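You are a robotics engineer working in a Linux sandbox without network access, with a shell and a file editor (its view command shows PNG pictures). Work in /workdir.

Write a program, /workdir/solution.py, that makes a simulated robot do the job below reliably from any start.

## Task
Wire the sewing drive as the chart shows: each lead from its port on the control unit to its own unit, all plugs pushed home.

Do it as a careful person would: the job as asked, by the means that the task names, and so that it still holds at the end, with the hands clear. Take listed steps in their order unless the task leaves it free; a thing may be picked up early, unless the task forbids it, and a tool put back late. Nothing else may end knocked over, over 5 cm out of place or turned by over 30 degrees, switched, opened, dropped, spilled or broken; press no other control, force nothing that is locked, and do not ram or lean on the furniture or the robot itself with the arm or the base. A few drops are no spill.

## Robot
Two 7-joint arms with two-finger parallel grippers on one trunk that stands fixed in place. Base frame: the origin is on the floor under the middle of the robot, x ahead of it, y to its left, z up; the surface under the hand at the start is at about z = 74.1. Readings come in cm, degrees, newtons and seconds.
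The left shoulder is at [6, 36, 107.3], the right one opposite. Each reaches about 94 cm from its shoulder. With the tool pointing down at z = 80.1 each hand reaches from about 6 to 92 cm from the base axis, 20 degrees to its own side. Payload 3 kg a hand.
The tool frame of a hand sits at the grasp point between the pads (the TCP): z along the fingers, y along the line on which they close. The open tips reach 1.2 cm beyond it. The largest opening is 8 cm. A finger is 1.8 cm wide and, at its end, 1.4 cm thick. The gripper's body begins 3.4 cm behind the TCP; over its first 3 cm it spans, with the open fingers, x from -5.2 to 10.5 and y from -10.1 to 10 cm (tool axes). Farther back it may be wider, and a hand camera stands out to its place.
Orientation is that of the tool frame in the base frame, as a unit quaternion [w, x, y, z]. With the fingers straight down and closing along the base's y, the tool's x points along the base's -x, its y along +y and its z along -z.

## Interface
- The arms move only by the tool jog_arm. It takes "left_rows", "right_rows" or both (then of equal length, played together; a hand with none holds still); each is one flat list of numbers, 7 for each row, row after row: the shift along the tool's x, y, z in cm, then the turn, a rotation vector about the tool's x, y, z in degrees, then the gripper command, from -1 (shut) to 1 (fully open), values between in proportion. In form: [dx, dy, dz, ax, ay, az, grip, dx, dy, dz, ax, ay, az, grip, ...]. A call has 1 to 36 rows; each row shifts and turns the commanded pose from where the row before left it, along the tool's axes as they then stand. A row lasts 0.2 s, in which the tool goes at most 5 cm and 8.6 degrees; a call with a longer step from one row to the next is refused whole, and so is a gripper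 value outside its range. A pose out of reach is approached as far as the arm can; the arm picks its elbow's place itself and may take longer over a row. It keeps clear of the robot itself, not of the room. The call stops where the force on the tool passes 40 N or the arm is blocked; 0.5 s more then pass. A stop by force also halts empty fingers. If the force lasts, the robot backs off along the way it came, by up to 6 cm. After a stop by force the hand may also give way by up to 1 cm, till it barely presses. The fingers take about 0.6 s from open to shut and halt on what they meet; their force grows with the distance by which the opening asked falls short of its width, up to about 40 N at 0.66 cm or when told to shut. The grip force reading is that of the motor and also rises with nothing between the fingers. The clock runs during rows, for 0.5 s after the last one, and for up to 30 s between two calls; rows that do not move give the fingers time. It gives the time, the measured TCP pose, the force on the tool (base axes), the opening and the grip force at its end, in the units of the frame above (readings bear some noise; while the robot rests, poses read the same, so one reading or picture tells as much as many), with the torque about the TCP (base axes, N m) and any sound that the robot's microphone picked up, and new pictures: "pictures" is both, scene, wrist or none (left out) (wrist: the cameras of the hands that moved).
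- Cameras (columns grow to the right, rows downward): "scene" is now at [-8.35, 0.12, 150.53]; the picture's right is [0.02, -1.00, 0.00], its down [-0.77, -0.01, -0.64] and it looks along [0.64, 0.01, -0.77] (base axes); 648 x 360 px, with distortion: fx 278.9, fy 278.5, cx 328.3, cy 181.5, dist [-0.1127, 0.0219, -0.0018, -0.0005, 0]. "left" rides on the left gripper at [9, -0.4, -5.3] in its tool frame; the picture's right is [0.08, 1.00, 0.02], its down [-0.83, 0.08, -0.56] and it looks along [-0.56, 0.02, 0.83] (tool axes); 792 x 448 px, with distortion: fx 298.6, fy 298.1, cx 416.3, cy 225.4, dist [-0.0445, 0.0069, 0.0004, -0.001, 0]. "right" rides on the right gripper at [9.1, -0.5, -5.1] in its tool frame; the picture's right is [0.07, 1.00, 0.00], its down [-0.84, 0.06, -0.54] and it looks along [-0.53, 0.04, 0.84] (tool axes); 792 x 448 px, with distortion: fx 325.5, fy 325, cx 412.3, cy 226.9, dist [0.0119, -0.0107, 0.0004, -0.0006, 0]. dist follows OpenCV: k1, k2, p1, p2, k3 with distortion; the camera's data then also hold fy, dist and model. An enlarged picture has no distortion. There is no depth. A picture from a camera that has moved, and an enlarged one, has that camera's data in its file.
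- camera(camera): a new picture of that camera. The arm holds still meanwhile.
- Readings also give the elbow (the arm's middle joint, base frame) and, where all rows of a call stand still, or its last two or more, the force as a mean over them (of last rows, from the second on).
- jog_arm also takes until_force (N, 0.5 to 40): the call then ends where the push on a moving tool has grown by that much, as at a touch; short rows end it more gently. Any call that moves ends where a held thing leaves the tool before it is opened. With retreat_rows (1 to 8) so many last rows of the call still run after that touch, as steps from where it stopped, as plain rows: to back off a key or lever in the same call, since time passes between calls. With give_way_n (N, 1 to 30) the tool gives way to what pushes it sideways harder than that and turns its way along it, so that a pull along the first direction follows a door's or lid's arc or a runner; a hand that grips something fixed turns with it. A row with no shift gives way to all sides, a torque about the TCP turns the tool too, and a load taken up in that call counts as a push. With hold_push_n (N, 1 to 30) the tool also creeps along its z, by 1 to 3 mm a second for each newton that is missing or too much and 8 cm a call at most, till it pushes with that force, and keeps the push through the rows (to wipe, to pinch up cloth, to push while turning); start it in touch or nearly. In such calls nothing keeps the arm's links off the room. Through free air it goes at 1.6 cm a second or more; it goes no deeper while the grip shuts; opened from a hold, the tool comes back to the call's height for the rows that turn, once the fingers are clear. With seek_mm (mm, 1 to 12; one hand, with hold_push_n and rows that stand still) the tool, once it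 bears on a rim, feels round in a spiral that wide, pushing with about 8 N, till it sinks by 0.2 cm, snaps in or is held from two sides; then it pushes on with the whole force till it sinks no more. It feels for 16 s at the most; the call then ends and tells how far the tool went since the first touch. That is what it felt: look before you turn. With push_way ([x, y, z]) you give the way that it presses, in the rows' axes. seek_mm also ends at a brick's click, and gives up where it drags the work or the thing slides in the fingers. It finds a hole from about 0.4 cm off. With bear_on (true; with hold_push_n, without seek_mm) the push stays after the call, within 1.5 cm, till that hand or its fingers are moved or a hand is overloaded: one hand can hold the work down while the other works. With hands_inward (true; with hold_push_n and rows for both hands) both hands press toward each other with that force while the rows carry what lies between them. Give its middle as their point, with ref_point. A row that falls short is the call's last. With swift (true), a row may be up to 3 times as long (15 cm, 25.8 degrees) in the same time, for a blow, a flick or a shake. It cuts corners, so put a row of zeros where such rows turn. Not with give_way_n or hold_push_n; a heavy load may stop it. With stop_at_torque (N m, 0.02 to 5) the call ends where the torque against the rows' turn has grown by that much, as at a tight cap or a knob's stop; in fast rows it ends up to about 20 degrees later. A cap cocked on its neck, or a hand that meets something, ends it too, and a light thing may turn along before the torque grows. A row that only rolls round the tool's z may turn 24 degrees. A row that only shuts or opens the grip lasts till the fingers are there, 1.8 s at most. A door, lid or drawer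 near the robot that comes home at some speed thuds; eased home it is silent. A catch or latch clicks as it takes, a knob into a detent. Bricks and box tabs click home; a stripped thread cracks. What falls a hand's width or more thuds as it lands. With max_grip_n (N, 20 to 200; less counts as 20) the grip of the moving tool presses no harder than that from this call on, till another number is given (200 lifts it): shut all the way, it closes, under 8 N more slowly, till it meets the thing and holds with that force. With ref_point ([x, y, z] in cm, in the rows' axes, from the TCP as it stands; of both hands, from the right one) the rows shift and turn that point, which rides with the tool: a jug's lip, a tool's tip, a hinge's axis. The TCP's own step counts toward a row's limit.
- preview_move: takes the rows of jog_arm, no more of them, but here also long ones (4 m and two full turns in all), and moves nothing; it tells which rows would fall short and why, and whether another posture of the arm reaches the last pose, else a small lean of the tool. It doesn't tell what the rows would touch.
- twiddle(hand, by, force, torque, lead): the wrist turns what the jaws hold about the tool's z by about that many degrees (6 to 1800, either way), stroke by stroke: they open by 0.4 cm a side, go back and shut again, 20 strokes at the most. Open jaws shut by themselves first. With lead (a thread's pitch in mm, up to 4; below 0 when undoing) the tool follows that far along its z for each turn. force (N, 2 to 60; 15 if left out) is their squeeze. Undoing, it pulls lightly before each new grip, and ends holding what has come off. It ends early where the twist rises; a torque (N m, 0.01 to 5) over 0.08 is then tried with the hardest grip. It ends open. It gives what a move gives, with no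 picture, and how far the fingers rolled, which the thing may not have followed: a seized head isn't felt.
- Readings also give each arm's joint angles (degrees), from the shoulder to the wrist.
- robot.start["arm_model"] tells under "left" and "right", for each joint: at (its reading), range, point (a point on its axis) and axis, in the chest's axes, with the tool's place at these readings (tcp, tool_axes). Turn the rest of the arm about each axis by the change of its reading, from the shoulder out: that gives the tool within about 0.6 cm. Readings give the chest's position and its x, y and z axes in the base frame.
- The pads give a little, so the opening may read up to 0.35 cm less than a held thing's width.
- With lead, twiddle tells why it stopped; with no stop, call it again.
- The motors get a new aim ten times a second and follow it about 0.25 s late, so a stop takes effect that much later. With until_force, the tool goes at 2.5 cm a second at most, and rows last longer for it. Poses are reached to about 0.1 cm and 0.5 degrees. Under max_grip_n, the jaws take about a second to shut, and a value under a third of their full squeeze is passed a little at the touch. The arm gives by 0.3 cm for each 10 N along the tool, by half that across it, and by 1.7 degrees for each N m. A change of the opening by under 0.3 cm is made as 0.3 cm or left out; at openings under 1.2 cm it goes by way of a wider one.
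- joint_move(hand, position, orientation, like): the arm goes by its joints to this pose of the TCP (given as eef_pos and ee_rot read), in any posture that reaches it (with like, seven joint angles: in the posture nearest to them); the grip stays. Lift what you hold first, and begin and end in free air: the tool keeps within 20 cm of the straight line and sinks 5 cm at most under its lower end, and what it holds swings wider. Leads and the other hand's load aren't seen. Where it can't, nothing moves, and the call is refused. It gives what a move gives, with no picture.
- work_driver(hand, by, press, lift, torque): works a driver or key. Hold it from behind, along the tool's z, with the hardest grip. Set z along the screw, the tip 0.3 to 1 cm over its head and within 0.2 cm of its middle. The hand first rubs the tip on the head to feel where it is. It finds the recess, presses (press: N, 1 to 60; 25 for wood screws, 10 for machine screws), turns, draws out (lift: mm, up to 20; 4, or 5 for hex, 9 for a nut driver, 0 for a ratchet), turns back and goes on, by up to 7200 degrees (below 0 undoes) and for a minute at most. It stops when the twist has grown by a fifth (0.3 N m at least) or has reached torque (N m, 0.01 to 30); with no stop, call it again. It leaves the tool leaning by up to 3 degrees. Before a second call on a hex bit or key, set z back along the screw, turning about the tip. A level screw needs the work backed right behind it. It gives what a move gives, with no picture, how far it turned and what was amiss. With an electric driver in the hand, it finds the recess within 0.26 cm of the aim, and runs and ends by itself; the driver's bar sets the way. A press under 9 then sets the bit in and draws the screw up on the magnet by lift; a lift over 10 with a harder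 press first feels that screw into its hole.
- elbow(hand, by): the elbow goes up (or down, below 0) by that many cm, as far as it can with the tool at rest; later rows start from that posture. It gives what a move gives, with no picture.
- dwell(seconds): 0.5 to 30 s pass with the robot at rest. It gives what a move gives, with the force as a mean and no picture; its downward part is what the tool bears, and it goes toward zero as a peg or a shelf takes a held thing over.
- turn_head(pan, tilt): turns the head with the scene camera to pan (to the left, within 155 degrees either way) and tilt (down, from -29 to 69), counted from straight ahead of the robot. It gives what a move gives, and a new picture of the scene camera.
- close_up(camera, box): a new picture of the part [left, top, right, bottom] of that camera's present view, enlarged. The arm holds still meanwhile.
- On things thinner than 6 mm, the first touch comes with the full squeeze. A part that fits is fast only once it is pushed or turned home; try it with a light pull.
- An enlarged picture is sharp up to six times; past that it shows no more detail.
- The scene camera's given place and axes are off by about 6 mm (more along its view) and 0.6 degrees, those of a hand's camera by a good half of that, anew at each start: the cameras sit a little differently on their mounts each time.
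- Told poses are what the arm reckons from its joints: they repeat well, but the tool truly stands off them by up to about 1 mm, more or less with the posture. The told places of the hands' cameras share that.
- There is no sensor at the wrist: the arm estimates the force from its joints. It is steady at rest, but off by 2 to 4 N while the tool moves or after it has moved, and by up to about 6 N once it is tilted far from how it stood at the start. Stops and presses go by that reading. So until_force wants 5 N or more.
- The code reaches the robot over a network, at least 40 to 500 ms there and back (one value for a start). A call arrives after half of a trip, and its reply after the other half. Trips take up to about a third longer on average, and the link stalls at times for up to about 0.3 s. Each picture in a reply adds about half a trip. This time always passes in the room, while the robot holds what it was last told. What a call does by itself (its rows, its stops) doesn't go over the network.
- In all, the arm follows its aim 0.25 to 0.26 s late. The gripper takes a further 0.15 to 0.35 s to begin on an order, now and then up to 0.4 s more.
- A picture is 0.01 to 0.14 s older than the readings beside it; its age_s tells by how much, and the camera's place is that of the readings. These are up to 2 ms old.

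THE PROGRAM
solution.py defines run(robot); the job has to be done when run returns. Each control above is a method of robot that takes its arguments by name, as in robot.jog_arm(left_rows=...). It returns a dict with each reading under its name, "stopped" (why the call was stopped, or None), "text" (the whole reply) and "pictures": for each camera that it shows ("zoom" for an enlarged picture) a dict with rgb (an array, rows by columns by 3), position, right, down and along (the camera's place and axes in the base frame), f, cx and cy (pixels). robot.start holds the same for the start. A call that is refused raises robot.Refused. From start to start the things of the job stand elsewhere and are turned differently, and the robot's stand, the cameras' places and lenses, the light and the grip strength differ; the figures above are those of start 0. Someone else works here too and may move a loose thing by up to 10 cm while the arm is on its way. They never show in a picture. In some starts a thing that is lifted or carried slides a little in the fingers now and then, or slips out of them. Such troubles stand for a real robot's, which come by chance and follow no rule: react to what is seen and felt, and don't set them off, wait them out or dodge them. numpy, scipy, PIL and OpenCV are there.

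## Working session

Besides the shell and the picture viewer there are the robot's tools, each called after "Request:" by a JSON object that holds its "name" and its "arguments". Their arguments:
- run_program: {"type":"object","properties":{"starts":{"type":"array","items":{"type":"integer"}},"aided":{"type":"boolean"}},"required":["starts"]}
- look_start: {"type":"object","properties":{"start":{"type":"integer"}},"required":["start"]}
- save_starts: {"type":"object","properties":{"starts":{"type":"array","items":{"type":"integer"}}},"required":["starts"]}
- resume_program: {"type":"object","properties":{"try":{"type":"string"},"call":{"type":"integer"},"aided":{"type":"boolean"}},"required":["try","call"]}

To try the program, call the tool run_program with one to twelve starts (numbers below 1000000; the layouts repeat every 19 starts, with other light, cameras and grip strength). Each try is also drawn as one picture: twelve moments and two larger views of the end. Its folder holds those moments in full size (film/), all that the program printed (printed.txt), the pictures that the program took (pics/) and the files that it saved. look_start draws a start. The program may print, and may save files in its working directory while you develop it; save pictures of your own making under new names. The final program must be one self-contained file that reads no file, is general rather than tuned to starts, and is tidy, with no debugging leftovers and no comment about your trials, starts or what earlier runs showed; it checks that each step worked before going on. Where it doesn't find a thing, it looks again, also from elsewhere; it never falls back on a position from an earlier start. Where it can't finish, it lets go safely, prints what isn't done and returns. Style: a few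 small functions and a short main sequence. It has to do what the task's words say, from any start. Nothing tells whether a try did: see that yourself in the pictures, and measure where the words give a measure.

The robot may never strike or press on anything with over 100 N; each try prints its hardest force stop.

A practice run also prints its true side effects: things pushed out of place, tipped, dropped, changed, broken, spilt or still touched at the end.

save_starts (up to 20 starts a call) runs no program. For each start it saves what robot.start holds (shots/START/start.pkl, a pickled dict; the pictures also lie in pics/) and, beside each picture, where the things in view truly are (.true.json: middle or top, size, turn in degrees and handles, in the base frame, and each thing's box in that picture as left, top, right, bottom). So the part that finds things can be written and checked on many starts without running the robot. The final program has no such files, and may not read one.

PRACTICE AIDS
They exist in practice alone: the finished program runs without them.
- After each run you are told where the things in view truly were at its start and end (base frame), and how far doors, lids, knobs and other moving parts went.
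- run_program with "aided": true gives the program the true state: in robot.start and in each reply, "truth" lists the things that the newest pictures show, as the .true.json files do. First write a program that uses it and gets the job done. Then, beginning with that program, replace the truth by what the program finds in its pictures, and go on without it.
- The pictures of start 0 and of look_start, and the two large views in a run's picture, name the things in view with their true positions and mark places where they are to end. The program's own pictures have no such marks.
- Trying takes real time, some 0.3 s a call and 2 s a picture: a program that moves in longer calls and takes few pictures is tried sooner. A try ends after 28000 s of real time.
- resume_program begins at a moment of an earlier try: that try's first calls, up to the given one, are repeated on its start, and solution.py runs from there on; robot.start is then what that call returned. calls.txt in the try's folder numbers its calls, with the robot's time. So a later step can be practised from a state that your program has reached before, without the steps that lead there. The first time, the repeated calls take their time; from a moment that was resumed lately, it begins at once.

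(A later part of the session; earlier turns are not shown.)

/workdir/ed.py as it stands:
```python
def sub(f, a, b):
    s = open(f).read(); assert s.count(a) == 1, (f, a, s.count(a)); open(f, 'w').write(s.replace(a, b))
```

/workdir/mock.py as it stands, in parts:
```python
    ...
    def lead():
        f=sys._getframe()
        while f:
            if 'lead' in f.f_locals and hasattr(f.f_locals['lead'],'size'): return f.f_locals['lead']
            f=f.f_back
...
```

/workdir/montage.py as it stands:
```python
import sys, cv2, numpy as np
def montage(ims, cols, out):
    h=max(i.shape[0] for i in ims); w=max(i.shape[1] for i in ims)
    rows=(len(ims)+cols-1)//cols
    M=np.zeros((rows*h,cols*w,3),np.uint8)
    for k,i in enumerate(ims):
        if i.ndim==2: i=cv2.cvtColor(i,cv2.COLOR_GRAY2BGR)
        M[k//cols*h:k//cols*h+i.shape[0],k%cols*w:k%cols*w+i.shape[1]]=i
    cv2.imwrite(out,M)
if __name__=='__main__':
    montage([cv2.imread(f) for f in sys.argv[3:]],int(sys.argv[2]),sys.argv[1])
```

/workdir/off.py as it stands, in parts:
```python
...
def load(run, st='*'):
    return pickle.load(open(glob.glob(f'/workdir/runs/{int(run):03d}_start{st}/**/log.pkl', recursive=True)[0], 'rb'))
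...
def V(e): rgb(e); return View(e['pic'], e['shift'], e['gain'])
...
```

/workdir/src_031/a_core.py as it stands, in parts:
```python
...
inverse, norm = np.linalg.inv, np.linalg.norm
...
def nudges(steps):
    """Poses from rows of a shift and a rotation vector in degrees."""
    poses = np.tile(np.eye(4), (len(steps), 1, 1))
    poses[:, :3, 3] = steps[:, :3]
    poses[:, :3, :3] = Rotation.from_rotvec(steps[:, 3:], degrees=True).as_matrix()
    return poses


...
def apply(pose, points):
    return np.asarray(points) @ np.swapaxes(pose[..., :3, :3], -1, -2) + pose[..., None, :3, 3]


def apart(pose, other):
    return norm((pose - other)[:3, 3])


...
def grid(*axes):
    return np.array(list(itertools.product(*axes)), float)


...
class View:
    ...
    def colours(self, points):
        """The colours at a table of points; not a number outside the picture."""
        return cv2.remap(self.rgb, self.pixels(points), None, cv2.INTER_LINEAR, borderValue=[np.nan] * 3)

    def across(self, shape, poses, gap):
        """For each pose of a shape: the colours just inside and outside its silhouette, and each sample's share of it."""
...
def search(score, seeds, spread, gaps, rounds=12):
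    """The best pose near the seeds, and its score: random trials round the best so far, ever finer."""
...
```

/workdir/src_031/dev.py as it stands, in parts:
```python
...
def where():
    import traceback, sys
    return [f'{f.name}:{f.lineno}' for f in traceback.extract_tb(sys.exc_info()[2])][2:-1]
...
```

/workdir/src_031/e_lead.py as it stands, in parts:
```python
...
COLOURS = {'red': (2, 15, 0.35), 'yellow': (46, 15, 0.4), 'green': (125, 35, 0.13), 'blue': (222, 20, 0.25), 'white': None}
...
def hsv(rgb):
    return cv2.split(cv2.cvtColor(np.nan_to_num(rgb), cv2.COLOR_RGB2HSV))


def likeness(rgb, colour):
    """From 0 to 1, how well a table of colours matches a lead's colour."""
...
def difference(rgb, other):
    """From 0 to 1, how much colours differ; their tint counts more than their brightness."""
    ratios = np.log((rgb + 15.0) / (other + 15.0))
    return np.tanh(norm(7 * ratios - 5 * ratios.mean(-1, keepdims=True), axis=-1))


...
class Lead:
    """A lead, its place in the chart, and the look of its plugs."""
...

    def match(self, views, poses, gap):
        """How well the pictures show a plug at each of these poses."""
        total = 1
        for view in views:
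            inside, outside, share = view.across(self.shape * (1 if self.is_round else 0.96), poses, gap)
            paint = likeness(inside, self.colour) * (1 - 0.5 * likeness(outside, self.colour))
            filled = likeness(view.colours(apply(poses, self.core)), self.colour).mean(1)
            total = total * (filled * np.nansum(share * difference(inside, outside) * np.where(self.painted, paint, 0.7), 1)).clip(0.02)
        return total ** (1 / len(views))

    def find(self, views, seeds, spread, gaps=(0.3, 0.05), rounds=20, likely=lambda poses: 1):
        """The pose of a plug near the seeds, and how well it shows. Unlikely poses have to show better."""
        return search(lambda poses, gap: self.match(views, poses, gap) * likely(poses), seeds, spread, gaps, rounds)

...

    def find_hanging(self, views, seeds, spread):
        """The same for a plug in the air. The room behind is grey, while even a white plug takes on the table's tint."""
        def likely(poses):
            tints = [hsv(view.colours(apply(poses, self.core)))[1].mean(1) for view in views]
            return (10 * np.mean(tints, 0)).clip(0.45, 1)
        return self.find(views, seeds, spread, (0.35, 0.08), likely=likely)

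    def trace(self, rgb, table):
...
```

```bash
cd /workdir && cat src/i_plug.py src/j_main.py src/dev.py; cat t_wh5.py; cat final.py mk.sh ed.py nt.sh
```

```text
# Plugging in.

def approach(rig, drive, lead, hand, guess):
    """Brings a hand over a socket, with the other one close by if it holds the other end, and finds the socket."""
    other, (x, y, _) = rig.other(hand), drive.local(guess)
    waiting = drive.facing(other, -7, y + 25 * other.side, 17, 20)
    if not other.holds:
        other.travel(at(z=24 - drive.local(other.pose)[2]) @ other.pose, drive.clear_of(other, guess, 20))
        waiting = other.pose
    rig.move({hand: drive.over(x / 2 - 7, y, 18, lean=14 - x), other: waiting})
    measure_held_plug(hand, lead)
    for aside in (0, 2, -2):
        views = []
        for lookout in (at(-2, aside, 12) @ turn(y=np.clip(62 - hand.reach(guess), 0, 12)), at(-1, aside, 6)):
            hand.glide(guess @ lookout @ GRIP)
            views.append(hand.look(guess, (4.5, 4.5, 1)))
        joints(hand, other); debug_scene(rig)
        with contextlib.suppress(Setback):
            return find_socket(views, mouth(lead.is_round, drive.scale), guess, (0.8, 0.8, 0.5), 0.5, 0 if lead.is_round else 2)
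    if 'unit' not in lead.plugged:
        raise Setback(f'the socket for the {lead.colour} plug is not to be seen')
    return guess  # A cord hides the port, but the ports have been measured while they were bare.


def push_home(hand, lead, seat, pitch):
    """Sets the plug's nose on the socket, feels it in and presses. Tells whether it went in, and whether it snapped home."""
    for gap in (1.0, 0.4):
        hand.move(at(z=lead.nose + gap) @ seat @ turn(y=pitch) @ inverse(hand.plug), step=1)
    debug_look(hand, seat); note('aim', versus(hand.pose @ hand.plug, lead))
    hand.rig.jog({hand: [[0.0] * 6 + [-1]] * 3}, hold_push_n=30, seek_mm=5, push_way=(-hand.pose[2, :3]).tolist())
    height = (inverse(seat) @ hand.pose @ hand.plug)[2, 3]
    note('push', pitch, (inverse(seat) @ hand.pose @ hand.plug)[:3, 3].round(2), hand.reading('wrist_force'), hand.rig.readings.get('heard'), hand.rig.readings['stopped'])
    return height < 0.55, height < 0.55 and 'snap' in str(hand.rig.readings.get('heard'))


def plug_in(rig, drive, lead):
    """Plugs the lead into its unit or, once that is done, into its port."""
    holding, end = [hand for hand in rig.hands if hand.holds], 'port' if 'unit' in lead.plugged else 'unit'
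    guess = drive.socket(lead.slot, end)
    hand = holding[0 if lead.slot < 2 or lead.slot == 2 and guess[1, 3] > 0 else -1]
    if lead.is_round:
        guess = guess @ turn(z=-hand.side * np.clip(3 * (hand.reach(guess) - 82), 0, 25))
    socket, entered = approach(rig, drive, lead, hand, guess), True
    for pitch in (0, 4, -4, 7, -7):
        measure_held_plug(hand, lead, 0.3 if pitch else 0.4)
        if not (hand.holds and hand.ready):
            raise Setback(f'the {lead.colour} plug has slid in the fingers')
        entered, home = push_home(hand, lead, socket @ lead.seat, pitch if entered else 2 * pitch)
        if home:
            lead.plugged[end] = socket @ lead.seat
            hand.set_opening(lead.size[1] + 0.7)
            rig.head_for({hand: socket @ at(-3, 0, 1.5) @ inverse(socket) @ hand.pose @ turn(y=4)},
                         {hand: socket @ at(-6, 0, 9) @ turn(y=6) @ GRIP}, step=1.5)
            debug_look(hand, socket @ lead.seat); note('seated', lead.colour, end, versus(socket @ lead.seat, lead))
            hand.glide(socket @ at(-11, 0, 15) @ turn(y=-10) @ DOWN)
            return
        hand.move(at(z=2.2) @ hand.pose, step=0.5)
    hand.ready, lead.port_covered = False, end == 'port'
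    raise Setback(f'the {lead.colour} plug does not go in')


def nearer_hand(rig, drive, pose):
    """The hand on this pose's side, after both have gone to rest."""
    rig.move({hand: drive.rest(hand) for hand in rig.hands})
    return rig.hands[int(pose[1, 3] < 0)]


def clear_port(rig, drive, lead):
    """Pushes what lies over a lead's port back off the control unit, with shut fingertips."""
    port = drive.socket(lead.slot, 'port')
    hand = nearer_hand(rig, drive, port)
    tips, hand.opening = turn(z=-90 * hand.side) @ at(z=1.2) @ DOWN, 0.05
    hand.glide(port @ at(-9, 0, 14) @ tips)
    hand.move(port @ at(-4, 0, 2) @ tips, step=2)
    hand.feel(port @ at(-4, 0, -0.3) @ tips, 6, step=0.15)
    note('sweep')
    hand.move(at(z=0.15) @ hand.pose)
    hand.feel(at(*4.8 * port[:3, 0]) @ hand.pose, 10)
    hand.move(at(z=5) @ hand.pose, port @ at(-9, 0, 14) @ tips, step=2)
    debug_look(hand, port)
    hand.opening, lead.port_covered = 8, False
    hand.glide(drive.rest(hand))


def unplug(rig, drive, lead):
    """Takes the plugged end out again, to let the lead hang from it."""
    (end, seat), = lead.plugged.items()
    hand = nearer_hand(rig, drive, seat)
    hand.opening = lead.size[1] + (0.8 if end == 'port' else 1.5)
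    hand.move(seat @ at(-11, 0, 14) @ turn(y=-10) @ DOWN, seat @ at(-4, 0, 2) @ GRIP)
    hand.move(seat @ GRIP, step=0.5, until_force=12)
    hand.set_opening(0)
    hand.plug = inverse(GRIP)
    hand.move(at(z=3) @ hand.pose, step=0.3)
    lead.plugged.clear()
    if not hand.holds:
        raise Setback(f'the {lead.colour} plug has left its socket')
    hand.move(at(z=12) @ hand.pose, step=1, until_force=15)
    measure_held_plug(hand, lead)


def is_home(rig, drive, lead, seat):
    """Whether a plug is seen to stand in its seat, from one of several places."""
    hand = nearer_hand(rig, drive, seat)
    for x, aside, z in ((-12, 0, 24), (-13, 6, 14), (-13, -6, 14)):
        hand.move(drive.over(x, drive.local(seat)[1] + aside, z, lean=abs(aside)))
        plug, score = lead.find([hand.look(seat, (5, 5, 8))], seat, (0, 0.3, 0.4, 0, 0, 0), (0.2, 0.05), 10)
        note('home', lead.colour, round(float(score), 2), (inverse(seat) @ plug)[:3, 3].round(2), versus(seat, lead))
        if score > 0.15 and apart(plug, seat) < 0.9:
            return True
    return False


# The job.

def back_off(rig, drive):
    """After a setback: empty hands open and draw back, and both rise clear of the table."""
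    for hand in rig.hands:
        if not hand.holds:
            hand.set_opening(max(hand.opening, 2.5))
            rig.head_for({hand: hand.pose @ at(z=-4)}, step=1.5)
        rig.head_for({hand: at(z=max(18 - drive.local(hand.pose)[2], 0)) @ hand.pose}, step=2)


def let_go(rig, drive, lead):
    """Lays down what is still held, if need be right where the hand is."""
    for hand in rig.hands:
        if hand.holds and not attempt(set_down, rig, drive, lead, hand) and hand.holds:
            attempt(hand.feel, at(z=2.6 - drive.local(hand.pose)[2]) @ hand.pose, 8)
            attempt(hand.set_opening, 4)
            attempt(back_off, rig, drive)


def clear_hands(rig, drive):
    for hand in rig.hands:
        hand.opening = 8
    attempt(rig.head_for, {hand: drive.rest(hand) for hand in rig.hands})
    for hand in rig.hands:
        attempt(hand.glide, drive.rest(hand))


def next_step(rig, drive, lead):
    """Does what comes next for a lead, going by which ends are held and which are plugged in."""
    holding = [hand for hand in rig.hands if hand.holds]
    unready = [hand for hand in holding if not hand.ready]
    if not holding:
        unplug(rig, drive, lead)
    elif len(holding) + len(lead.plugged) < 2:
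        take_hanging_plug(rig, drive, lead, holding[0])
    elif unready:
        set_down(rig, drive, lead, min(unready, key=lambda hand: hand.since))
    else:
        plug_in(rig, drive, lead)


def uppermost(leads):
    """The first of the leads or, if it is covered, the one on top of it."""
    lead = leads[0]
    for _ in leads:
        lead = next((other for other in leads if other is not lead and lead.lies_under(other)), lead)
    return lead


def work_on(rig, drive, lead, loose):
    """Takes a lead step by step till both ends are home, or till it has to be begun anew."""
    if lead.port_covered:
        attempt(clear_port, rig, drive, lead)
    if not lead.plugged:
        pick_up(rig, drive, lead, loose)
    setbacks = 0
    for _ in range(16):
        if len(lead.plugged) == 2 or setbacks == 3 or not (lead.plugged or any(hand.holds for hand in rig.hands)):
            return
        setbacks = 0 if attempt(next_step, rig, drive, lead) else setbacks + 1
        if setbacks:
            back_off(rig, drive)


def wire_one(rig, drive, leads):
    """Works on the next of these leads. One that has failed three times waits for the others."""
    lead, loose = min(leads, key=lambda lead: lead.tries // 3), [lead for lead in leads if not lead.plugged]
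    if not lead.plugged:
        survey(rig, drive, loose, len(lead.missed))
        lead = uppermost([other for other in loose if other.tries // 3 == lead.tries // 3])
    lead.tries += 1
    note('LEAD', lead.colour)
    if not attempt(work_on, rig, drive, lead, loose):
        attempt(back_off, rig, drive)
    let_go(rig, drive, lead)


def check_wiring(rig, drive, leads):
    """Forgets any plug that is not seen to be home any more."""
    for lead in leads:
        lead.plugged = {end: seat for end, seat in lead.plugged.items() if is_home(rig, drive, lead, seat)}


def look_round(rig):
    """Calibrates the hand cameras, measures the drive and reads the chart, if need be from several places."""
    for x, y, z in ((44, 48, 102), (38, 56, 98), (48, 62, 108)):
        with contextlib.suppress(Setback):
            rig.move({hand: at(x, y * hand.side, z) @ DOWN for hand in rig.hands})
            for hand in rig.hands:
                hand.calibrate()
            rough = find_drive(View(rig.call('camera', camera='scene')['pictures']['scene']))
            drive = Drive(rig.hands[int(rough[1, 3] < 0)], rough)
            rig.move({hand: at(x, (y + 10) * hand.side, z) @ DOWN for hand in rig.hands})
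            colours = read_chart(rig, drive)
            note(colours, drive.scale, drive.frame[:3, 3])
            drive.leads = [Lead(colours[slot], slot, drive.scale) for slot in (2, 1, 3, 0, 4)]
            return drive
    return None


def unfinished(leads):
    return [lead for lead in leads if len(lead.plugged) < 2]


def run(robot):
    rig = Rig(robot)
    drive = look_round(rig)
    if not drive:
        return print('Not done: the drive or its chart was not found, so no lead is plugged in.')
    leads = drive.leads
    for _ in range(20):
        if not unfinished(leads):
            return
        attempt(wire_one, rig, drive, unfinished(leads))
        clear_hands(rig, drive)
        debug_scene(rig)
        if not unfinished(leads):
            attempt(check_wiring, rig, drive, leads)
            clear_hands(rig, drive)
    for lead in unfinished(leads):
        print(f'Not done: the {lead.colour} lead is not plugged in at both ends.')


import pickle, time
LOG = []
TAG = ['']
_close_up = Rig.close_up
_look = Hand.look
class _Spy:
    def __init__(s, robot): s._r = robot; s.truth = robot.start.get('truth')
    def __getattr__(s, k):
        a = getattr(s._r, k)
        if k != 'close_up': return a
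        def f(**kw):
            r = a(**kw); s.truth = r.get('truth'); return r
        return f
_init = Rig.__init__
def _rig_init(self, robot): _init(self, _Spy(robot))
Rig.__init__ = _rig_init
def _cu(self, camera, pixels):
    import sys
    pic = _close_up(self, camera, pixels)
    names, f = [], sys._getframe(1)
    colour = None
    while f:
        names.append(f.f_code.co_name)
        if colour is None and 'lead' in f.f_locals: colour = getattr(f.f_locals['lead'], 'colour', None)
        f = f.f_back
    names = [n for n in names if not n.startswith(('_', '<', 'look'))]
    LOG.append(dict(pic=dict(pic), cam=camera, tag=TAG[0] or names[0], colour=colour, shift=0.0, gain=1.0, time=self.readings['time'],
                    poses={h.name: h.pose for h in self.hands}, width={h.name: h.reading('grip_width') for h in self.hands},
                    truth=[t for t in self.robot.truth or [] if 'plug' in t['name']]))
    return pic
Rig.close_up = _cu
def _lk(self, place, size):
    v = _look(self, place, size)
    LOG[-1].update(shift=self.pose[:3, :3] @ self.camera_error, gain=self.gain, place=place)
    v.index = len(LOG) - 1
    return v
Hand.look = _lk
def save_log(): pickle.dump(LOG, open('log.pkl', 'wb'))

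RIG = []
NOTES = []
def note(*a):
    NOTES.append(f"{RIG[0].readings['time'] if RIG else 0:6.1f} " + ' '.join(str(x) for x in a))
_init2 = Rig.__init__
def _rig_init2(self, robot): _init2(self, robot); RIG.append(self)
Rig.__init__ = _rig_init2
def save_log():
    for e in LOG:
        if 'rgb' in e['pic']: e['pic']['png'] = cv2.imencode('.jpg', e['pic'].pop('rgb'), [cv2.IMWRITE_JPEG_QUALITY, 97, cv2.IMWRITE_JPEG_SAMPLING_FACTOR, cv2.IMWRITE_JPEG_SAMPLING_FACTOR_444])[1]
    pickle.dump(LOG, open('log.pkl', 'wb')); open('notes.txt', 'w').write('\n'.join(NOTES) + '\n')
def joints(*hs): note('   joints', *[np.round(h.reading('joint angles')).astype(int).tolist() for h in hs])
np.set_printoptions(suppress=True, linewidth=200)
LIMIT, MOST = 2400, 14
class TimeUp(Exception): pass
def debug_setback(setback):
    rig = RIG[0]
    note('SETBACK', setback, where(), [l for l in rig.readings['text'].split('\n') if not l.startswith(('left_', 'right_', 'time', 'chest', 'head'))] if 'get there' in str(setback) else ''); joints(*rig.hands); debug_scene(rig)
    if rig.readings['time'] > LIMIT or sum('SETBACK' in n for n in NOTES) > MOST: raise TimeUp
def debug_look(hand, place): hand.look(place, (7, 7, 8)); LOG[-1]['tag'] = 'd_' + __import__('sys')._getframe(1).f_code.co_name
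def debug_scene(rig): rig.close_up('scene', np.array([[170, 20], [490, 240]])); LOG[-1]['tag'] = 's_' + __import__('sys')._getframe(1).f_code.co_name
def where():
    import traceback, sys
    return [f'{f.name}:{f.lineno}' for f in traceback.extract_tb(sys.exc_info()[2])][2:-1]
def versus(P, lead):
    T = [t for t in RIG[0].robot.truth or [] if t['name'] == lead.colour + ' plug']
    if not T: return f'#{len(LOG) - 1}'
    t = min(T, key=lambda t: norm(t['centre'] - P[:3, 3]))
    return f"#{len(LOG) - 1} true {(inverse(P) @ [*t['centre'], 1])[:3].round(2)} tilt {np.degrees(np.arccos(min(P[2, 2], 1))):.0f}/{t['tilt']} yaw {(t['yaw'] - heading(P[:, 1]) + 90) % 180 - 90:.0f}"
_run = run
def run(robot):
    t0 = time.time()
    try: _run(robot)
    except TimeUp: print('time up')
    except Exception as e:
        import traceback; note(traceback.format_exc()); print('CRASH', repr(e))
    finally: note('real', round(time.time() - t0), 'cpu', round(time.process_time())); save_log()
_call = Rig.call
def _cl(self, control, **k):
    r = _call(self, control, **k)
    if control in ('jog_arm', 'joint_move'):
        if r['stopped'] and not ('seek_mm' in k and 'sank' in r['stopped']):
            import traceback
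            note('STOP', control, r['stopped'][:150], [f'{f.name}:{f.lineno}' for f in traceback.extract_stack()][-6:-1])
        if control == 'joint_move' and np.abs(np.subtract(r[k['hand'] + '_joint angles'], k['like'])).max() > 45:
            note('UNLIKE', np.round(self.readings[k['hand'] + '_joint angles']), np.round(k['like']), np.round(r[k['hand'] + '_joint angles']))
    return r
Rig.call = _cl
import os; os.environ['OPENBLAS_NUM_THREADS']='1'
from off import *
cv2.setNumThreads(1)
C=pickle.load(open('white.pkl','rb')); C=[c for c in C if c[-1]<.45][::1]+[c for c in C if c[-1]>=.45][::8]
seen={}; C=[c for c in C if seen.setdefault(c[:2],[]).append(1) or len(seen[c[:2]])<=(4 if c[0]==31 else 2)]
VS=[[V(e) for e in c[4]] for c in C]
span=np.arange(-5,5.1,.9); G=nudges(grid(span,span,span,[0],[0],[0]))
def make(lead,views,floor,out,tint,top):
    def lk(rgb):
        h,s,v=hsv(rgb); return ((top-s)*10).clip(0,1)*(v/60-.8).clip(0,1)
    def score(poses,gap):
        total=1
        for view in views:
            inside,outside,share=view.across(lead.shape,poses,gap); core=view.colours(apply(poses,lead.core))
            paint=(floor+(1-floor)*lk(inside))*(1-out*lk(outside))
            same=1-tint[1]*difference(inside,core.mean(1,keepdims=True))
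            filled=(floor+(1-floor)*lk(core).mean(1))*lk(core).max(1)*(10*hsv(core)[1].mean(1)).clip(tint[0],1)
            total=total*np.nan_to_num(filled*np.nansum(share*difference(inside,outside)*np.where(lead.painted,paint*same,.7),1)).clip(.02)
        return total**(1/len(views))
    return score
for v in eval(sys.argv[1]):
    R=[]
    for c,views in zip(C,VS):
        run,st,i,k,E,t,s=c; lead=Lead('white',4,k)
        p,sc=search(make(lead,views[:2],*v),E[1]['place']@G,(0.5,0.5,0.5,14,14,25),(.35,.08),16)
        if 'place' in E[2] and apart(E[2]['place'],p)<3.5: p,sc=search(make(lead,views,*v),p,(0.3,0.3,0.3,10,10,15),(.25,.06),16)
        R.append((sc,norm(p[:3,3]-t['centre']),abs(np.degrees(np.arccos(min(p[2,2],1)))-t['tilt']),st))
    R=np.array(R); ok=R[:,1]<.7; good=ok&(R[:,2]<6)
    print(v,'found',ok.sum(),'good',good.sum(),'of',len(ok),'scores',np.sort(R[good,0])[[0,1,good.sum()//2]].round(2),'bad',[(int(r[3]),round(float(r[0]),2),round(float(r[1]),1),int(r[2])) for r in R[~good]],flush=True)
import re,glob
src=''.join(open(f).read() for f in sorted(glob.glob('/workdir/src/[a-y]_*.py')))
out=[l for l in src.split('\n') if not re.match(r'\s*(note|joints|debug_\w+)\(',l)]
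text='\n'.join(out)
assert not re.search(r'\b(note|versus|debug_\w+)\(|[^_.\w]joints\(',text)
compile(text,'s','exec'); open('/workdir/solution.py','w').write(text); print(len(out),'lines, longest',max(map(len,out)))
cat src/[a-y]_*.py src/dev.py "$@" > solution.py
def sub(f, a, b):
    s = open(f).read(); assert s.count(a) == 1, (f, a, s.count(a)); open(f, 'w').write(s.replace(a, b))
# nt.sh RUN START FROM TO
awk -v a=$3 -v b=$4 '$1>=a && $1<=b' runs/$1_start$2/notes.txt | grep -v "swing\|STOP" | sed 's/the force on the tool passed its limit//; s/(the readings are from after the stop)//; s/; the commanded pose is now the measured one//; s/out of reach, approached as far as the arm can//; s/stopped in row 3 ([a-z]* hand)://; s/, or is held from two sides//; s/  */ /g' | cut -c1-${5:-170}
```

```bash
cd /workdir && cat off.py | head -40; cat t_wh.py | head -30; python - <<'E'
import glob,re,numpy as np
T=[]
for f in glob.glob('runs/0[23]*_start*/notes.txt'):
    for l in open(f):
        m=re.search(r' before #\d+ true \[(.*?)\] tilt (\d+)/([\d.]+) yaw \S+ (-?\d+) (-?\d+) (-?\d+)',l)
        if m: T.append([float(m[i]) for i in range(2,7)])
T=np.array(T); print(len(T)); print('true tilt pct',np.percentile(T[:,1],[50,90,97,99,100])); print('err',np.percentile(np.abs(T[:,0]-T[:,1]),[50,90,97,99,100]))
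print('pitch',np.percentile(T[:,2],[0,1,5,50,95,99,100]),'roll',np.percentile(T[:,3],[0,1,5,50,95,99,100]))
T=[]
for f in glob.glob('runs/0[23]*_start*/notes.txt'):
    for l in open(f):
        m=re.search(r' near .*true \[(.*?)\] tilt (\d+)/([\d.]+) ',l)
        if m: T.append([float(m[i]) for i in range(2,4)])
T=np.array(T); print(len(T)); print('true tilt pct',np.percentile(T[:,1],[50,90,97,99,100])); print('err',np.percentile(np.abs(T[:,0]-T[:,1]),[50,90,97,99,100]))
P=[]
for f in glob.glob('runs/03*_start*/notes.txt'):
    for l in open(f):
        m=re.search(r' held \S+ \S+ \[(.*?)\] \[(.*?)\]',l)
        if m: P.append([float(x) for x in m[2].split()])
P=np.array(P); print(np.percentile(P[:,2],[0,1,3,5,10,50,90,95,97,99,100]))
E
```

```text
import pickle, glob, sys, time, os
from montage import montage
for _f in sorted(glob.glob('/workdir/src/[a-y]_*.py')): exec(compile(open(_f).read(), _f, 'exec'))
np.set_printoptions(suppress=True, linewidth=200)
def load(run, st='*'):
    return pickle.load(open(glob.glob(f'/workdir/runs/{int(run):03d}_start{st}/**/log.pkl', recursive=True)[0], 'rb'))
def survey_log(st): return load(9 if st == 14 else 10 if st < 12 else 11, st)
def rgb(e):
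    p = e['pic']
    if 'rgb' not in p: p['rgb'] = cv2.imdecode(p['png'], 1)
    return p['rgb']
def V(e): rgb(e); return View(e['pic'], e['shift'], e['gain'])
def bgr(e): return np.ascontiguousarray(rgb(e)[:, :, ::-1])
def draw(im, view, shape, pose, col=(0, 0, 255), r=1):
    w = view.across(shape, pose[None], .1)[2][0]
    for u, v in view.pixels(apply(pose, shape[w > 1e-4, 0])):
        if abs(u) < 1e4 and abs(v) < 1e4: cv2.circle(im, (int(round(u)), int(round(v))), r, col, -1)
    return im
def crop(im, view, P, half, size=200):
    u, v = view.pixels(P); s = half * norm(view.matrix[0] - view.matrix[2] * (view.matrix[0] @ view.matrix[2])) / ((P - view.eye) @ view.matrix[2])
    k = size / 2 / s
    return cv2.warpAffine(im, np.float32([[k, 0, size / 2 - k * u], [0, k, size / 2 - k * v]]), (size, size))
def label(im, s): cv2.putText(im, s, (3, 14), 0, .45, (255, 0, 255), 1); return im
def flat(view, pose, X, Y, s=20, mul=1):
    xs, ys = np.arange(X, -X, -1 / s), np.arange(Y, -Y, -1 / s)
    G = np.stack([*np.meshgrid(xs, ys, indexing='ij'), np.zeros((len(xs), len(ys)))], -1)
    return np.uint8(np.nan_to_num(view.colours(apply(pose, G)) * mul).clip(0, 255)[:, :, ::-1]).copy()
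def note(*a): pass
def versus(*a): return ''
from off import *
import re
C=[]
for f in sorted(glob.glob('runs/0[23][0167]_start*/notes.txt')):
    run,st=int(f[5:8]),int(f[14:-10])
    if run<26: continue
    N=open(f).read().split('\n'); L=load(run,st); k=float([l for l in N if "['red'" in l][0].split(']')[1].split()[0]); n=0
    for l in N:
        m=re.search(r' far ([\d.]+) .*#(\d+)',l)
        if m and L[int(m[2])]['colour']=='white':
            i=int(m[2]); ex=L[i]['place']; T=[[t for t in L[j]['truth'] if t['name']=='white plug' and norm(t['centre']-ex[:3,3])<9] for j in (i-1,i)]
            if not all(T) or norm(np.subtract(T[0][0]['centre'],T[1][0]['centre']))>.4 or n>=6: continue
            n+=1; C.append((run,st,i,k,[dict(L[j],pic=dict(L[j]['pic'])) for j in (i-1,i,i+1)],T[1][0],float(m[1])))
pickle.dump(C,open('white.pkl','wb')); print(len(C)); last=None
198
true tilt pct [13.   18.3  40.   43.24 51.  ]
err [ 1.    1.3   3.   23.18 56.  ]
pitch [-68.   -62.03 -22.45  -5.5    1.     7.12  19.  ] roll [-50.   -40.3  -16.15   1.    16.    34.03  37.  ]
774
true tilt pct [13. 38. 50. 54. 90.]
err [ 1.   13.4  44.   49.27 72.  ]
[-47.  -45.   -8.   -3.5   2.    7.    9.   10.   10.   11.   25. ]
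```

```bash
cd /workdir && python - <<'E'
from ed import sub
sub('src/e_lead.py','''    def find_hanging(self, views, seeds, spread):
        """The same for a plug in the air. The room behind is grey, while even a white plug takes on the table's tint."""
        def likely(poses):
            tints = [hsv(view.colours(apply(poses, self.core)))[1].mean(1) for view in views]
            return (10 * np.mean(tints, 0)).clip(0.45, 1)
        return self.find(views, seeds, spread, (0.35, 0.08), likely=likely)
''','''    def find_hanging(self, views, seeds, spread):
        """The same for a plug in the air, which most likely hangs upright."""
        def score(poses, gap):
            return self.match(views, poses, gap, pale=not COLOURS[self.colour]) * (0.7 + 0.3 * poses[:, 2, 2])
        return search(score, seeds, spread, (0.35, 0.07), 20)
''')
sub('src/e_lead.py','''    def match(self, views, poses, gap):
        """How well the pictures show a plug at each of these poses."""
        total = 1
        for view in views:
            inside, outside, share = view.across(self.shape * (1 if self.is_round else 0.96), poses, gap)
            paint = likeness(inside, self.colour) * (1 - 0.5 * likeness(outside, self.colour))
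            filled = likeness(view.colours(apply(poses, self.core)), self.colour).mean(1)
            total = total * (filled * np.nansum(share * difference(inside, outside) * np.where(self.painted, paint, 0.7), 1)).clip(0.02)
        return total ** (1 / len(views))
''','''    def match(self, views, poses, gap, pale=False):
        """How well the pictures show a plug at each of these poses."""
        total = 1
        for view in views:
            inside, outside, share = view.across(self.shape * (1 if self.is_round else 0.96), poses, gap)
            core = view.colours(apply(poses, self.core))
            paint, body = likeness(inside, self.colour), likeness(core, self.colour)
            if pale:  # In the air, a white plug takes on the table's tint, while the room behind it is grey.
                paint = (0.6 + 0.4 * paint) * (1 - 0.5 * difference(inside, core.mean(1, keepdims=True)))
                filled = (0.6 + 0.4 * body.mean(1)) * body.max(1) * (10 * hsv(core)[1].mean(1)).clip(0.3, 1)
            else:
                paint, filled = paint * (1 - 0.5 * likeness(outside, self.colour)), body.mean(1)
            edged = np.nansum(share * difference(inside, outside) * np.where(self.painted, paint, 0.7), 1)
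            total = total * (filled * edged).clip(0.02)
        return total ** (1 / len(views))
''')
E
cat > t_wh6.py <<'E'
import os; os.environ['OPENBLAS_NUM_THREADS']='1'
from off import *
cv2.setNumThreads(1)
C=pickle.load(open('white.pkl','rb')); C=[c for c in C if c[-1]<.45][::1]+[c for c in C if c[-1]>=.45][::4]
seen={}; C=[c for c in C if seen.setdefault(c[:2],[]).append(1) or len(seen[c[:2]])<=(6 if c[0]==31 else 3)][int(sys.argv[1])::2]
span=np.arange(-5,5.1,.9); G=nudges(grid(span,span,span,[0],[0],[0]))
R=[]
for c in C:
    run,st,i,k,E,t,s=c; lead=Lead('white',4,k); views=[V(e) for e in E]
    p,sc=lead.find_hanging(views[:2],E[1]['place']@G,(0.5,0.5,0.5,14,14,25)); s0=sc
    if 'place' in E[2] and apart(E[2]['place'],p)<3.5: p,sc=max((lead.find_hanging(views,p,(0.3,0.3,0.3,10,10,15)) for _ in range(2)),key=lambda f:f[1])
    R.append((sc,norm(p[:3,3]-t['centre']),abs(np.degrees(np.arccos(min(p[2,2],1)))-t['tilt']),st,i))
R=np.array(R); ok=R[:,1]<.7; good=ok&(R[:,2]<6)
print('found',ok.sum(),'good',good.sum(),'of',len(ok),'scores',np.sort(R[good,0])[[0,1,good.sum()//2]].round(2),'tilt',np.percentile(R[good,2],[50,90]).round(1),'bad',[(int(r[3]),int(r[4]),round(float(r[0]),2),round(float(r[1]),1),int(r[2])) for r in R[~good]],flush=True)
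E
(python -W ignore t_wh6.py 0 & python -W ignore t_wh6.py 1; wait)
```

```text
found 24 good 23 of 24 scores [0.38 0.4  0.54] tilt [0.7 2.2] bad [(1, 310, 0.44, 0.1, 6)]
found 24 good 24 of 24 scores [0.4  0.4  0.56] tilt [0.4 0.8] bad []
```

```bash
cd /workdir && grep -n "LEAD\|SETBACK\|STOP" runs/031_start52/notes.txt | cut -c1-210; echo; grep -n "LEAD\|SETBACK\|STOP" runs/031_start44/notes.txt | cut -c1-250
```

```text
10:  19.9 LEAD yellow
52: 258.8 LEAD green
97: 529.8 LEAD blue
137: 762.1 LEAD red
176: 990.3 LEAD white
218:1300.9 SETBACK the white plug does not go in [] 
224:1364.1 SETBACK the hanging white plug is not to be seen ['take_hanging_plug:862', 'present_plug:844'] 
233:1455.0 SETBACK the hanging white plug is not to be seen ['take_hanging_plug:862', 'present_plug:844'] 
238:1501.5 SETBACK the hanging white plug is not to be seen ['take_hanging_plug:862', 'present_plug:844'] 
240:1526.4 STOP jog_arm stopped in row 11 (left hand): the force on the tool changed by as much as was asked; the commanded pose now lies on the row's line, as far along as t ['attempt:22', 'set_down:896', 'fee
243:1556.3 LEAD white
261:1699.1 SETBACK the hanging white plug is not to be seen ['take_hanging_plug:862', 'present_plug:844'] 
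266:1746.6 SETBACK the hanging white plug is not to be seen ['take_hanging_plug:862', 'present_plug:844'] 
271:1793.5 SETBACK the hanging white plug is not to be seen ['take_hanging_plug:862', 'present_plug:844'] 
273:1821.0 STOP jog_arm stopped in row 9 (right hand): the force on the tool changed by as much as was asked; the commanded pose now lies on the row's line, as far along as t ['attempt:22', 'set_down:896', 'fee
276:1843.1 LEAD white
279:1861.6 SETBACK no white plug is seen within reach of the fingers ['pick_up:734', 'aim_at_plug:726'] 
282:1887.1 LEAD white
287:1905.6 STOP jog_arm stopped in row 28 (right hand): the force on the tool passed its limit at 46 N (the readings are from after the stop); the commanded pose is now the m ['pick_up:736', 'move:255', 'move:1
288:1915.4 SETBACK stopped in row 28 (right hand): the force on the tool passed its limit at 46 N (the readings are from after the stop); the commanded pose is now the measured one ['pick_up:736', 'move:255', '
291:1938.7 LEAD white
294:1954.2 SETBACK no white plug is seen within reach of the fingers ['pick_up:734', 'aim_at_plug:726'] 
297:1978.5 LEAD white
301:2005.8 STOP jog_arm stopped in row 3 (right hand): the force on the tool changed by as much as was asked; the commanded pose now lies on the row's line, as far along as t ['work_on:1070', 'pick_up:737', 'fe
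303:2010.8 SETBACK the fingers met something on their way down [] 
306:2031.8 LEAD white
309:2045.9 SETBACK the left hand did not get there ['pick_up:734', 'aim_at_plug:725', 'look_closer:707', 'move:255', 'move:196'] ['left hand out of reach, approached as far as the arm can: row 11 (row 11: the a
312:2069.7 LEAD white
317:2098.3 STOP jog_arm stopped in row 4 (right hand): the force on the tool changed by as much as was asked; the commanded pose now lies on the row's line, as far along as t ['work_on:1070', 'pick_up:737', 'fe
319:2104.2 SETBACK the fingers met something on their way down [] 
322:2127.0 LEAD white
326:2141.9 STOP jog_arm stopped in row 12 (left hand): the force on the tool passed its limit at 40 N (the readings are from after the stop); the commanded pose is now the me ['pick_up:736', 'move:255', 'move:1
327:2148.7 SETBACK stopped in row 12 (left hand): the force on the tool passed its limit at 40 N (the readings are from after the stop); the commanded pose is now the measured one ['pick_up:736', 'move:255', 'm
330:2171.7 LEAD white
333:2185.9 SETBACK the left hand did not get there ['pick_up:734', 'aim_at_plug:725', 'look_closer:707', 'move:255', 'move:196'] ['left hand out of reach, approached as far as the arm can: row 15 (row 15: the a

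10:  23.8 LEAD blue
24: 138.0 STOP jog_arm stopped in row 12 (left hand): the force on the tool changed by as much as was asked; the commanded pose now lies on the row's line, as far along as t ['next_step:1052', 'set_down:896', 'feel:268', 'head_for:210', 'jog:188']
34: 210.9 STOP jog_arm stopped in row 9 (left hand): the held thing left the tool; the commanded pose is now the measured one ['plug_in:944', 'approach:911', 'move:194', 'head_for:210', 'jog:188']
35: 215.3 SETBACK stopped in row 9 (left hand): the held thing left the tool; the commanded pose is now the measured one ['plug_in:944', 'approach:911', 'move:196'] 
63: 353.3 LEAD yellow
108: 654.1 LEAD green
152: 951.1 LEAD red
191:1223.6 LEAD white
219:1420.6 STOP jog_arm stopped in row 6 (right hand): the force on the tool passed its limit at 74 N (the readings are from after the stop); the commanded pose is now the me ['push_home:929', 'move:255', 'move:194', 'head_for:210', 'jog:188']
220:1425.9 SETBACK stopped in row 6 (right hand): the force on the tool passed its limit at 74 N (the readings are from after the stop); the commanded pose is now the measured one ['plug_in:949', 'push_home:929', 'move:255', 'move:196'] 
226:1438.9 STOP jog_arm stopped in row 6 (right hand): the force on the tool passed its limit at 46 N (the readings are from after the stop); the commanded pose is now the me ['push_home:929', 'move:255', 'move:194', 'head_for:210', 'jog:188']
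227:1444.3 SETBACK stopped in row 6 (right hand): the force on the tool passed its limit at 46 N (the readings are from after the stop); the commanded pose is now the measured one ['plug_in:949', 'push_home:929', 'move:255', 'move:196'] 
233:1457.4 STOP jog_arm stopped in row 6 (right hand): the force on the tool passed its limit at 58 N (the readings are from after the stop); the commanded pose is now the me ['push_home:929', 'move:255', 'move:194', 'head_for:210', 'jog:188']
234:1462.7 SETBACK stopped in row 6 (right hand): the force on the tool passed its limit at 58 N (the readings are from after the stop); the commanded pose is now the measured one ['plug_in:949', 'push_home:929', 'move:255', 'move:196'] 
237:1491.9 STOP jog_arm stopped in row 12 (right hand): the force on the tool changed by as much as was asked; the commanded pose now lies on the row's line, as far along as  ['attempt:22', 'set_down:896', 'feel:268', 'head_for:210', 'jog:188']
240:1513.1 LEAD white
253:1614.4 SETBACK the fingers missed the hanging white plug [] 
```

```bash
cd /workdir && head -3 runs/031_start52/notes.txt | cut -c1-200; grep "\['red'" runs/031_start52/notes.txt; sh nt.sh 031 52 1820 2200 150 | grep -v joints
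```

```text
   8.9 socket 0.59 [-1.39  1.01  0.16] -3.3
   8.9 socket 0.57 [ 0.02 -0.04 -0.03] 0.0
   8.9 socket 0.87 [-0.09  0.08  0.17] 0.0
  13.8 ['red', 'green', 'yellow', 'blue', 'white'] 1.0181275365608171 [ 49.96664641 -17.05818283  74.2917721 ]
1843.1 survey white [([32.4, -43.3, 75.0], 0.76), ([62.9, -35.3, 74.9], 0.5)] False
1843.1 LEAD white
1843.1 choice [ 32.42 -43.28 74.95] 0.76 cost 0.01 2.5 -0.0 #271 true [-0.21 -0.1 0.08] tilt 91/90 yaw 1
1843.1 choice [ 62.93 -35.33 74.87] 0.5 cost 3.03 2.5 -0.2 #271 true [ -0.47 -9.47 -17.85] tilt 117/137 yaw -45
1861.6 SETBACK no white plug is seen within reach of the fingers ['pick_up:734', 'aim_at_plug:726'] 
1887.1 survey white [([32.4, -43.3, 75.0], 0.75), ([60.6, -42.2, 74.9], 0.47)] False
1887.1 LEAD white
1887.1 choice [ 32.44 -43.28 74.97] 0.75 cost 0.01 2.5 0.0 #279 true [-0.2 -0.04 0.1 ] tilt 88/90 yaw -2
1887.1 choice [ 60.61 -42.22 74.92] 0.47 cost 0.58 2.5 -1.2 #279 true [ 1.34 -7.64 -21.08] tilt 110/137 yaw -41
1905.6 choice [ 60.26 -40.87 74.66] 0.29 cost 3.61 2.5 -0.7 #281 true [ 14.36 -8.41 -13.39] tilt 151/137 yaw -42
1905.6 choice [ 59.6 -46.88 74.83] 0.28 cost 19.63 2.5 -0.7 #281 true [ 4.46 -7.92 -23.72] tilt 114/137 yaw -35
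1915.4 SETBACK stopped in row 28 (right hand): at 46 N ['pick_up:736', 'move:255', 'move:196'] 
1938.7 survey white [([59.3, -41.6, 74.9], 0.43), ([63.4, 4.0, 74.9], 0.43)] False
1938.7 LEAD white
1938.7 choice [ 59.31 -41.6 74.95] 0.43 cost 4.0 2.5 -0.8 #287 true [-8.64 18.46 5.7 ] tilt 99/137 yaw 9
1938.7 choice [63.39 4.02 74.91] 0.43 cost 0.77 2.5 -0.3 #287 true [ 6.95 -0.88 -34.93] tilt 110/137 yaw 17
1954.2 SETBACK no white plug is seen within reach of the fingers ['pick_up:734', 'aim_at_plug:726'] 
1978.5 survey white [([32.4, -43.3, 75.0], 0.75), ([62.6, -36.8, 74.9], 0.49)] False
1978.5 LEAD white
1978.5 choice [ 32.45 -43.25 74.96] 0.75 cost 0.02 2.5 0.0 #295 true [-0.18 -0.08 0.09] tilt 88/90 yaw -1
1978.5 choice [ 62.56 -36.78 74.93] 0.49 cost 2.22 2.5 -0.3 #295 true [ 4.8 6.92 18.77] tilt 69/137 yaw -63
1996.9 choice [ 58.64 -31.32 74.9 ] 0.3 cost 3.98 1.8 3.2 #297 true [-10.62 -1.02 -10.49] tilt 68/137 yaw -88
2007.5 down 2.25 1.75 [ 0.26 0.04 -0.96]
2010.8 SETBACK the fingers met something on their way down [] 
2031.8 survey white [([32.4, -43.3, 75.0], 0.76), ([66.7, 0.5, 74.9], 0.49)] False
2031.8 LEAD white
2031.8 choice [ 32.44 -43.31 74.96] 0.76 cost 0.01 2.5 -0.0 #304 true [-0.21 -0.1 0.12] tilt 93/90 yaw 2
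2031.8 choice [66.65 0.53 74.94] 0.49 cost 13.8 1.8 3.4 #304 true [ 0.91 14.81 31.21] tilt 76/137 yaw 45
2045.9 SETBACK the left hand did not get there ['pick_up:734', 'aim_at_plug:725', 'look_closer:707', 'move:255', 'move:196'] ['left hand : row 11 (row
2069.7 survey white [([32.4, -43.3, 75.0], 0.76), ([60.5, -42.0, 74.9], 0.44)] False
2069.7 LEAD white
2069.7 choice [ 32.42 -43.27 74.96] 0.76 cost 0.19 2.5 0.6 #310 true [-0.04 -0.22 0.08] tilt 90/90 yaw -0
2069.7 choice [ 60.51 -42.04 74.92] 0.44 cost 0.59 2.5 -0.5 #310 true [ 2.19 -7.6 -20.81] tilt 107/137 yaw -45
2086.9 choice [ 60.01 -40.47 76.17] 0.31 cost 2.94 2.5 -1.4 #312 true [ 16.2 -6.25 -10.94] tilt 160/137 yaw -46
2086.9 choice [ 59.6 -46.83 74.82] 0.29 cost 19.74 2.5 -0.8 #312 true [ 8.28 -5.02 -23.45] tilt 119/137 yaw -45
2100.1 down 2.22 2.523565797529062 [ 0.43 -0.27 -0.86]
2104.2 SETBACK the fingers met something on their way down [] 
2127.0 survey white [([59.0, 3.4, 74.9], 0.43), ([59.9, -32.3, 75.0], 0.42)] False
2127.0 LEAD white
2127.0 choice [58.95 3.39 74.95] 0.43 cost 1.38 1.8 3.0 #319 true [ 0.26 11.76 -30.92] tilt 92/137 yaw -14
2127.0 choice [ 59.9 -32.3 74.96] 0.42 cost 9.14 2.5 -0.5 #319 true [-6.26 -3.76 14.64] tilt 93/137 yaw 82
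2141.9 choice [67.32 -5.2 74.93] 0.27 cost 1.22 2.5 -0.4 #321 true [-6.95 29.07 7.34] tilt 72/137 yaw -73
2148.7 SETBACK stopped in row 12 (left hand): at 40 N ['pick_up:736', 'move:255', 'move:196'] 
2171.7 survey white [([32.4, -43.2, 75.0], 0.76), ([60.3, -32.2, 74.9], 0.53)] False
2171.7 LEAD white
2171.7 choice [ 32.45 -43.24 74.96] 0.76 cost 0.24 2.5 0.6 #327 true [-0.17 -0.1 0.07] tilt 92/90 yaw 1
2171.7 choice [ 60.34 -32.23 74.93] 0.53 cost 10.81 1.8 3.4 #327 true [-3.27 4.66 15.73] tilt 75/137 yaw -63
2185.9 SETBACK the left hand did not get there ['pick_up:734', 'aim_at_plug:725', 'look_closer:707', 'move:255', 'move:196'] ['left hand : row 15 (row
2185.9 real 4354 cpu 265
```

```bash
cd /workdir && cat k2.sh; ls
```

```text
(python kmock.py 50 0 > /tmp/a.txt 2>&1 & python kmock.py 50 50; wait; cat /tmp/a.txt) | grep -v "dev \|nearer_hand\|clear_hands\|is_home\|set_opening" | cut -c1-200
aid.py
base.py
bk.py
e1.py
e2.py
e3.py
e4.py
e5.py
ed.py
film.py
final.py
frames.pkl
held.pkl
ids.py
k2.sh
kem.py
kin.py
kmock.py
lg.py
mk.sh
mkheld.py
mock.py
montage.py
nt.sh
off.py
pics
runs
sh2.py
shots
show.py
solution.py
src
src_027
src_030
src_031
src_ctx4
src_ctx5
start0
t_aim.py
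t_arch.py
t_box.py
t_cal.py
t_cast.py
t_chart.py
t_close.py
t_close2.py
t_col.py
t_col2.py
t_dim.py
t_grab.py
t_hang.py
t_hang2.py
t_held.py
t_held2.py
t_home.py
t_hook.py
t_k.py
t_layout.py
t_lie.py
t_mir.py
t_mir2.py
t_mir3.py
t_mos.py
t_near.py
t_port.py
t_probe.py
t_push.py
t_reach.py
t_room.py
t_self.py
t_sock.py
t_spin.py
t_sv.py
t_swing.py
t_tilt.py
t_top.py
t_top2.py
t_up.py
t_view.py
t_wh.py
t_wh2.py
t_wh3.py
t_wh4.py
t_wh5.py
t_wh6.py
t_wr.py
t_x.py
t_x2.py
v
white.pkl
white2.pkl
x1.py
x2.py
```

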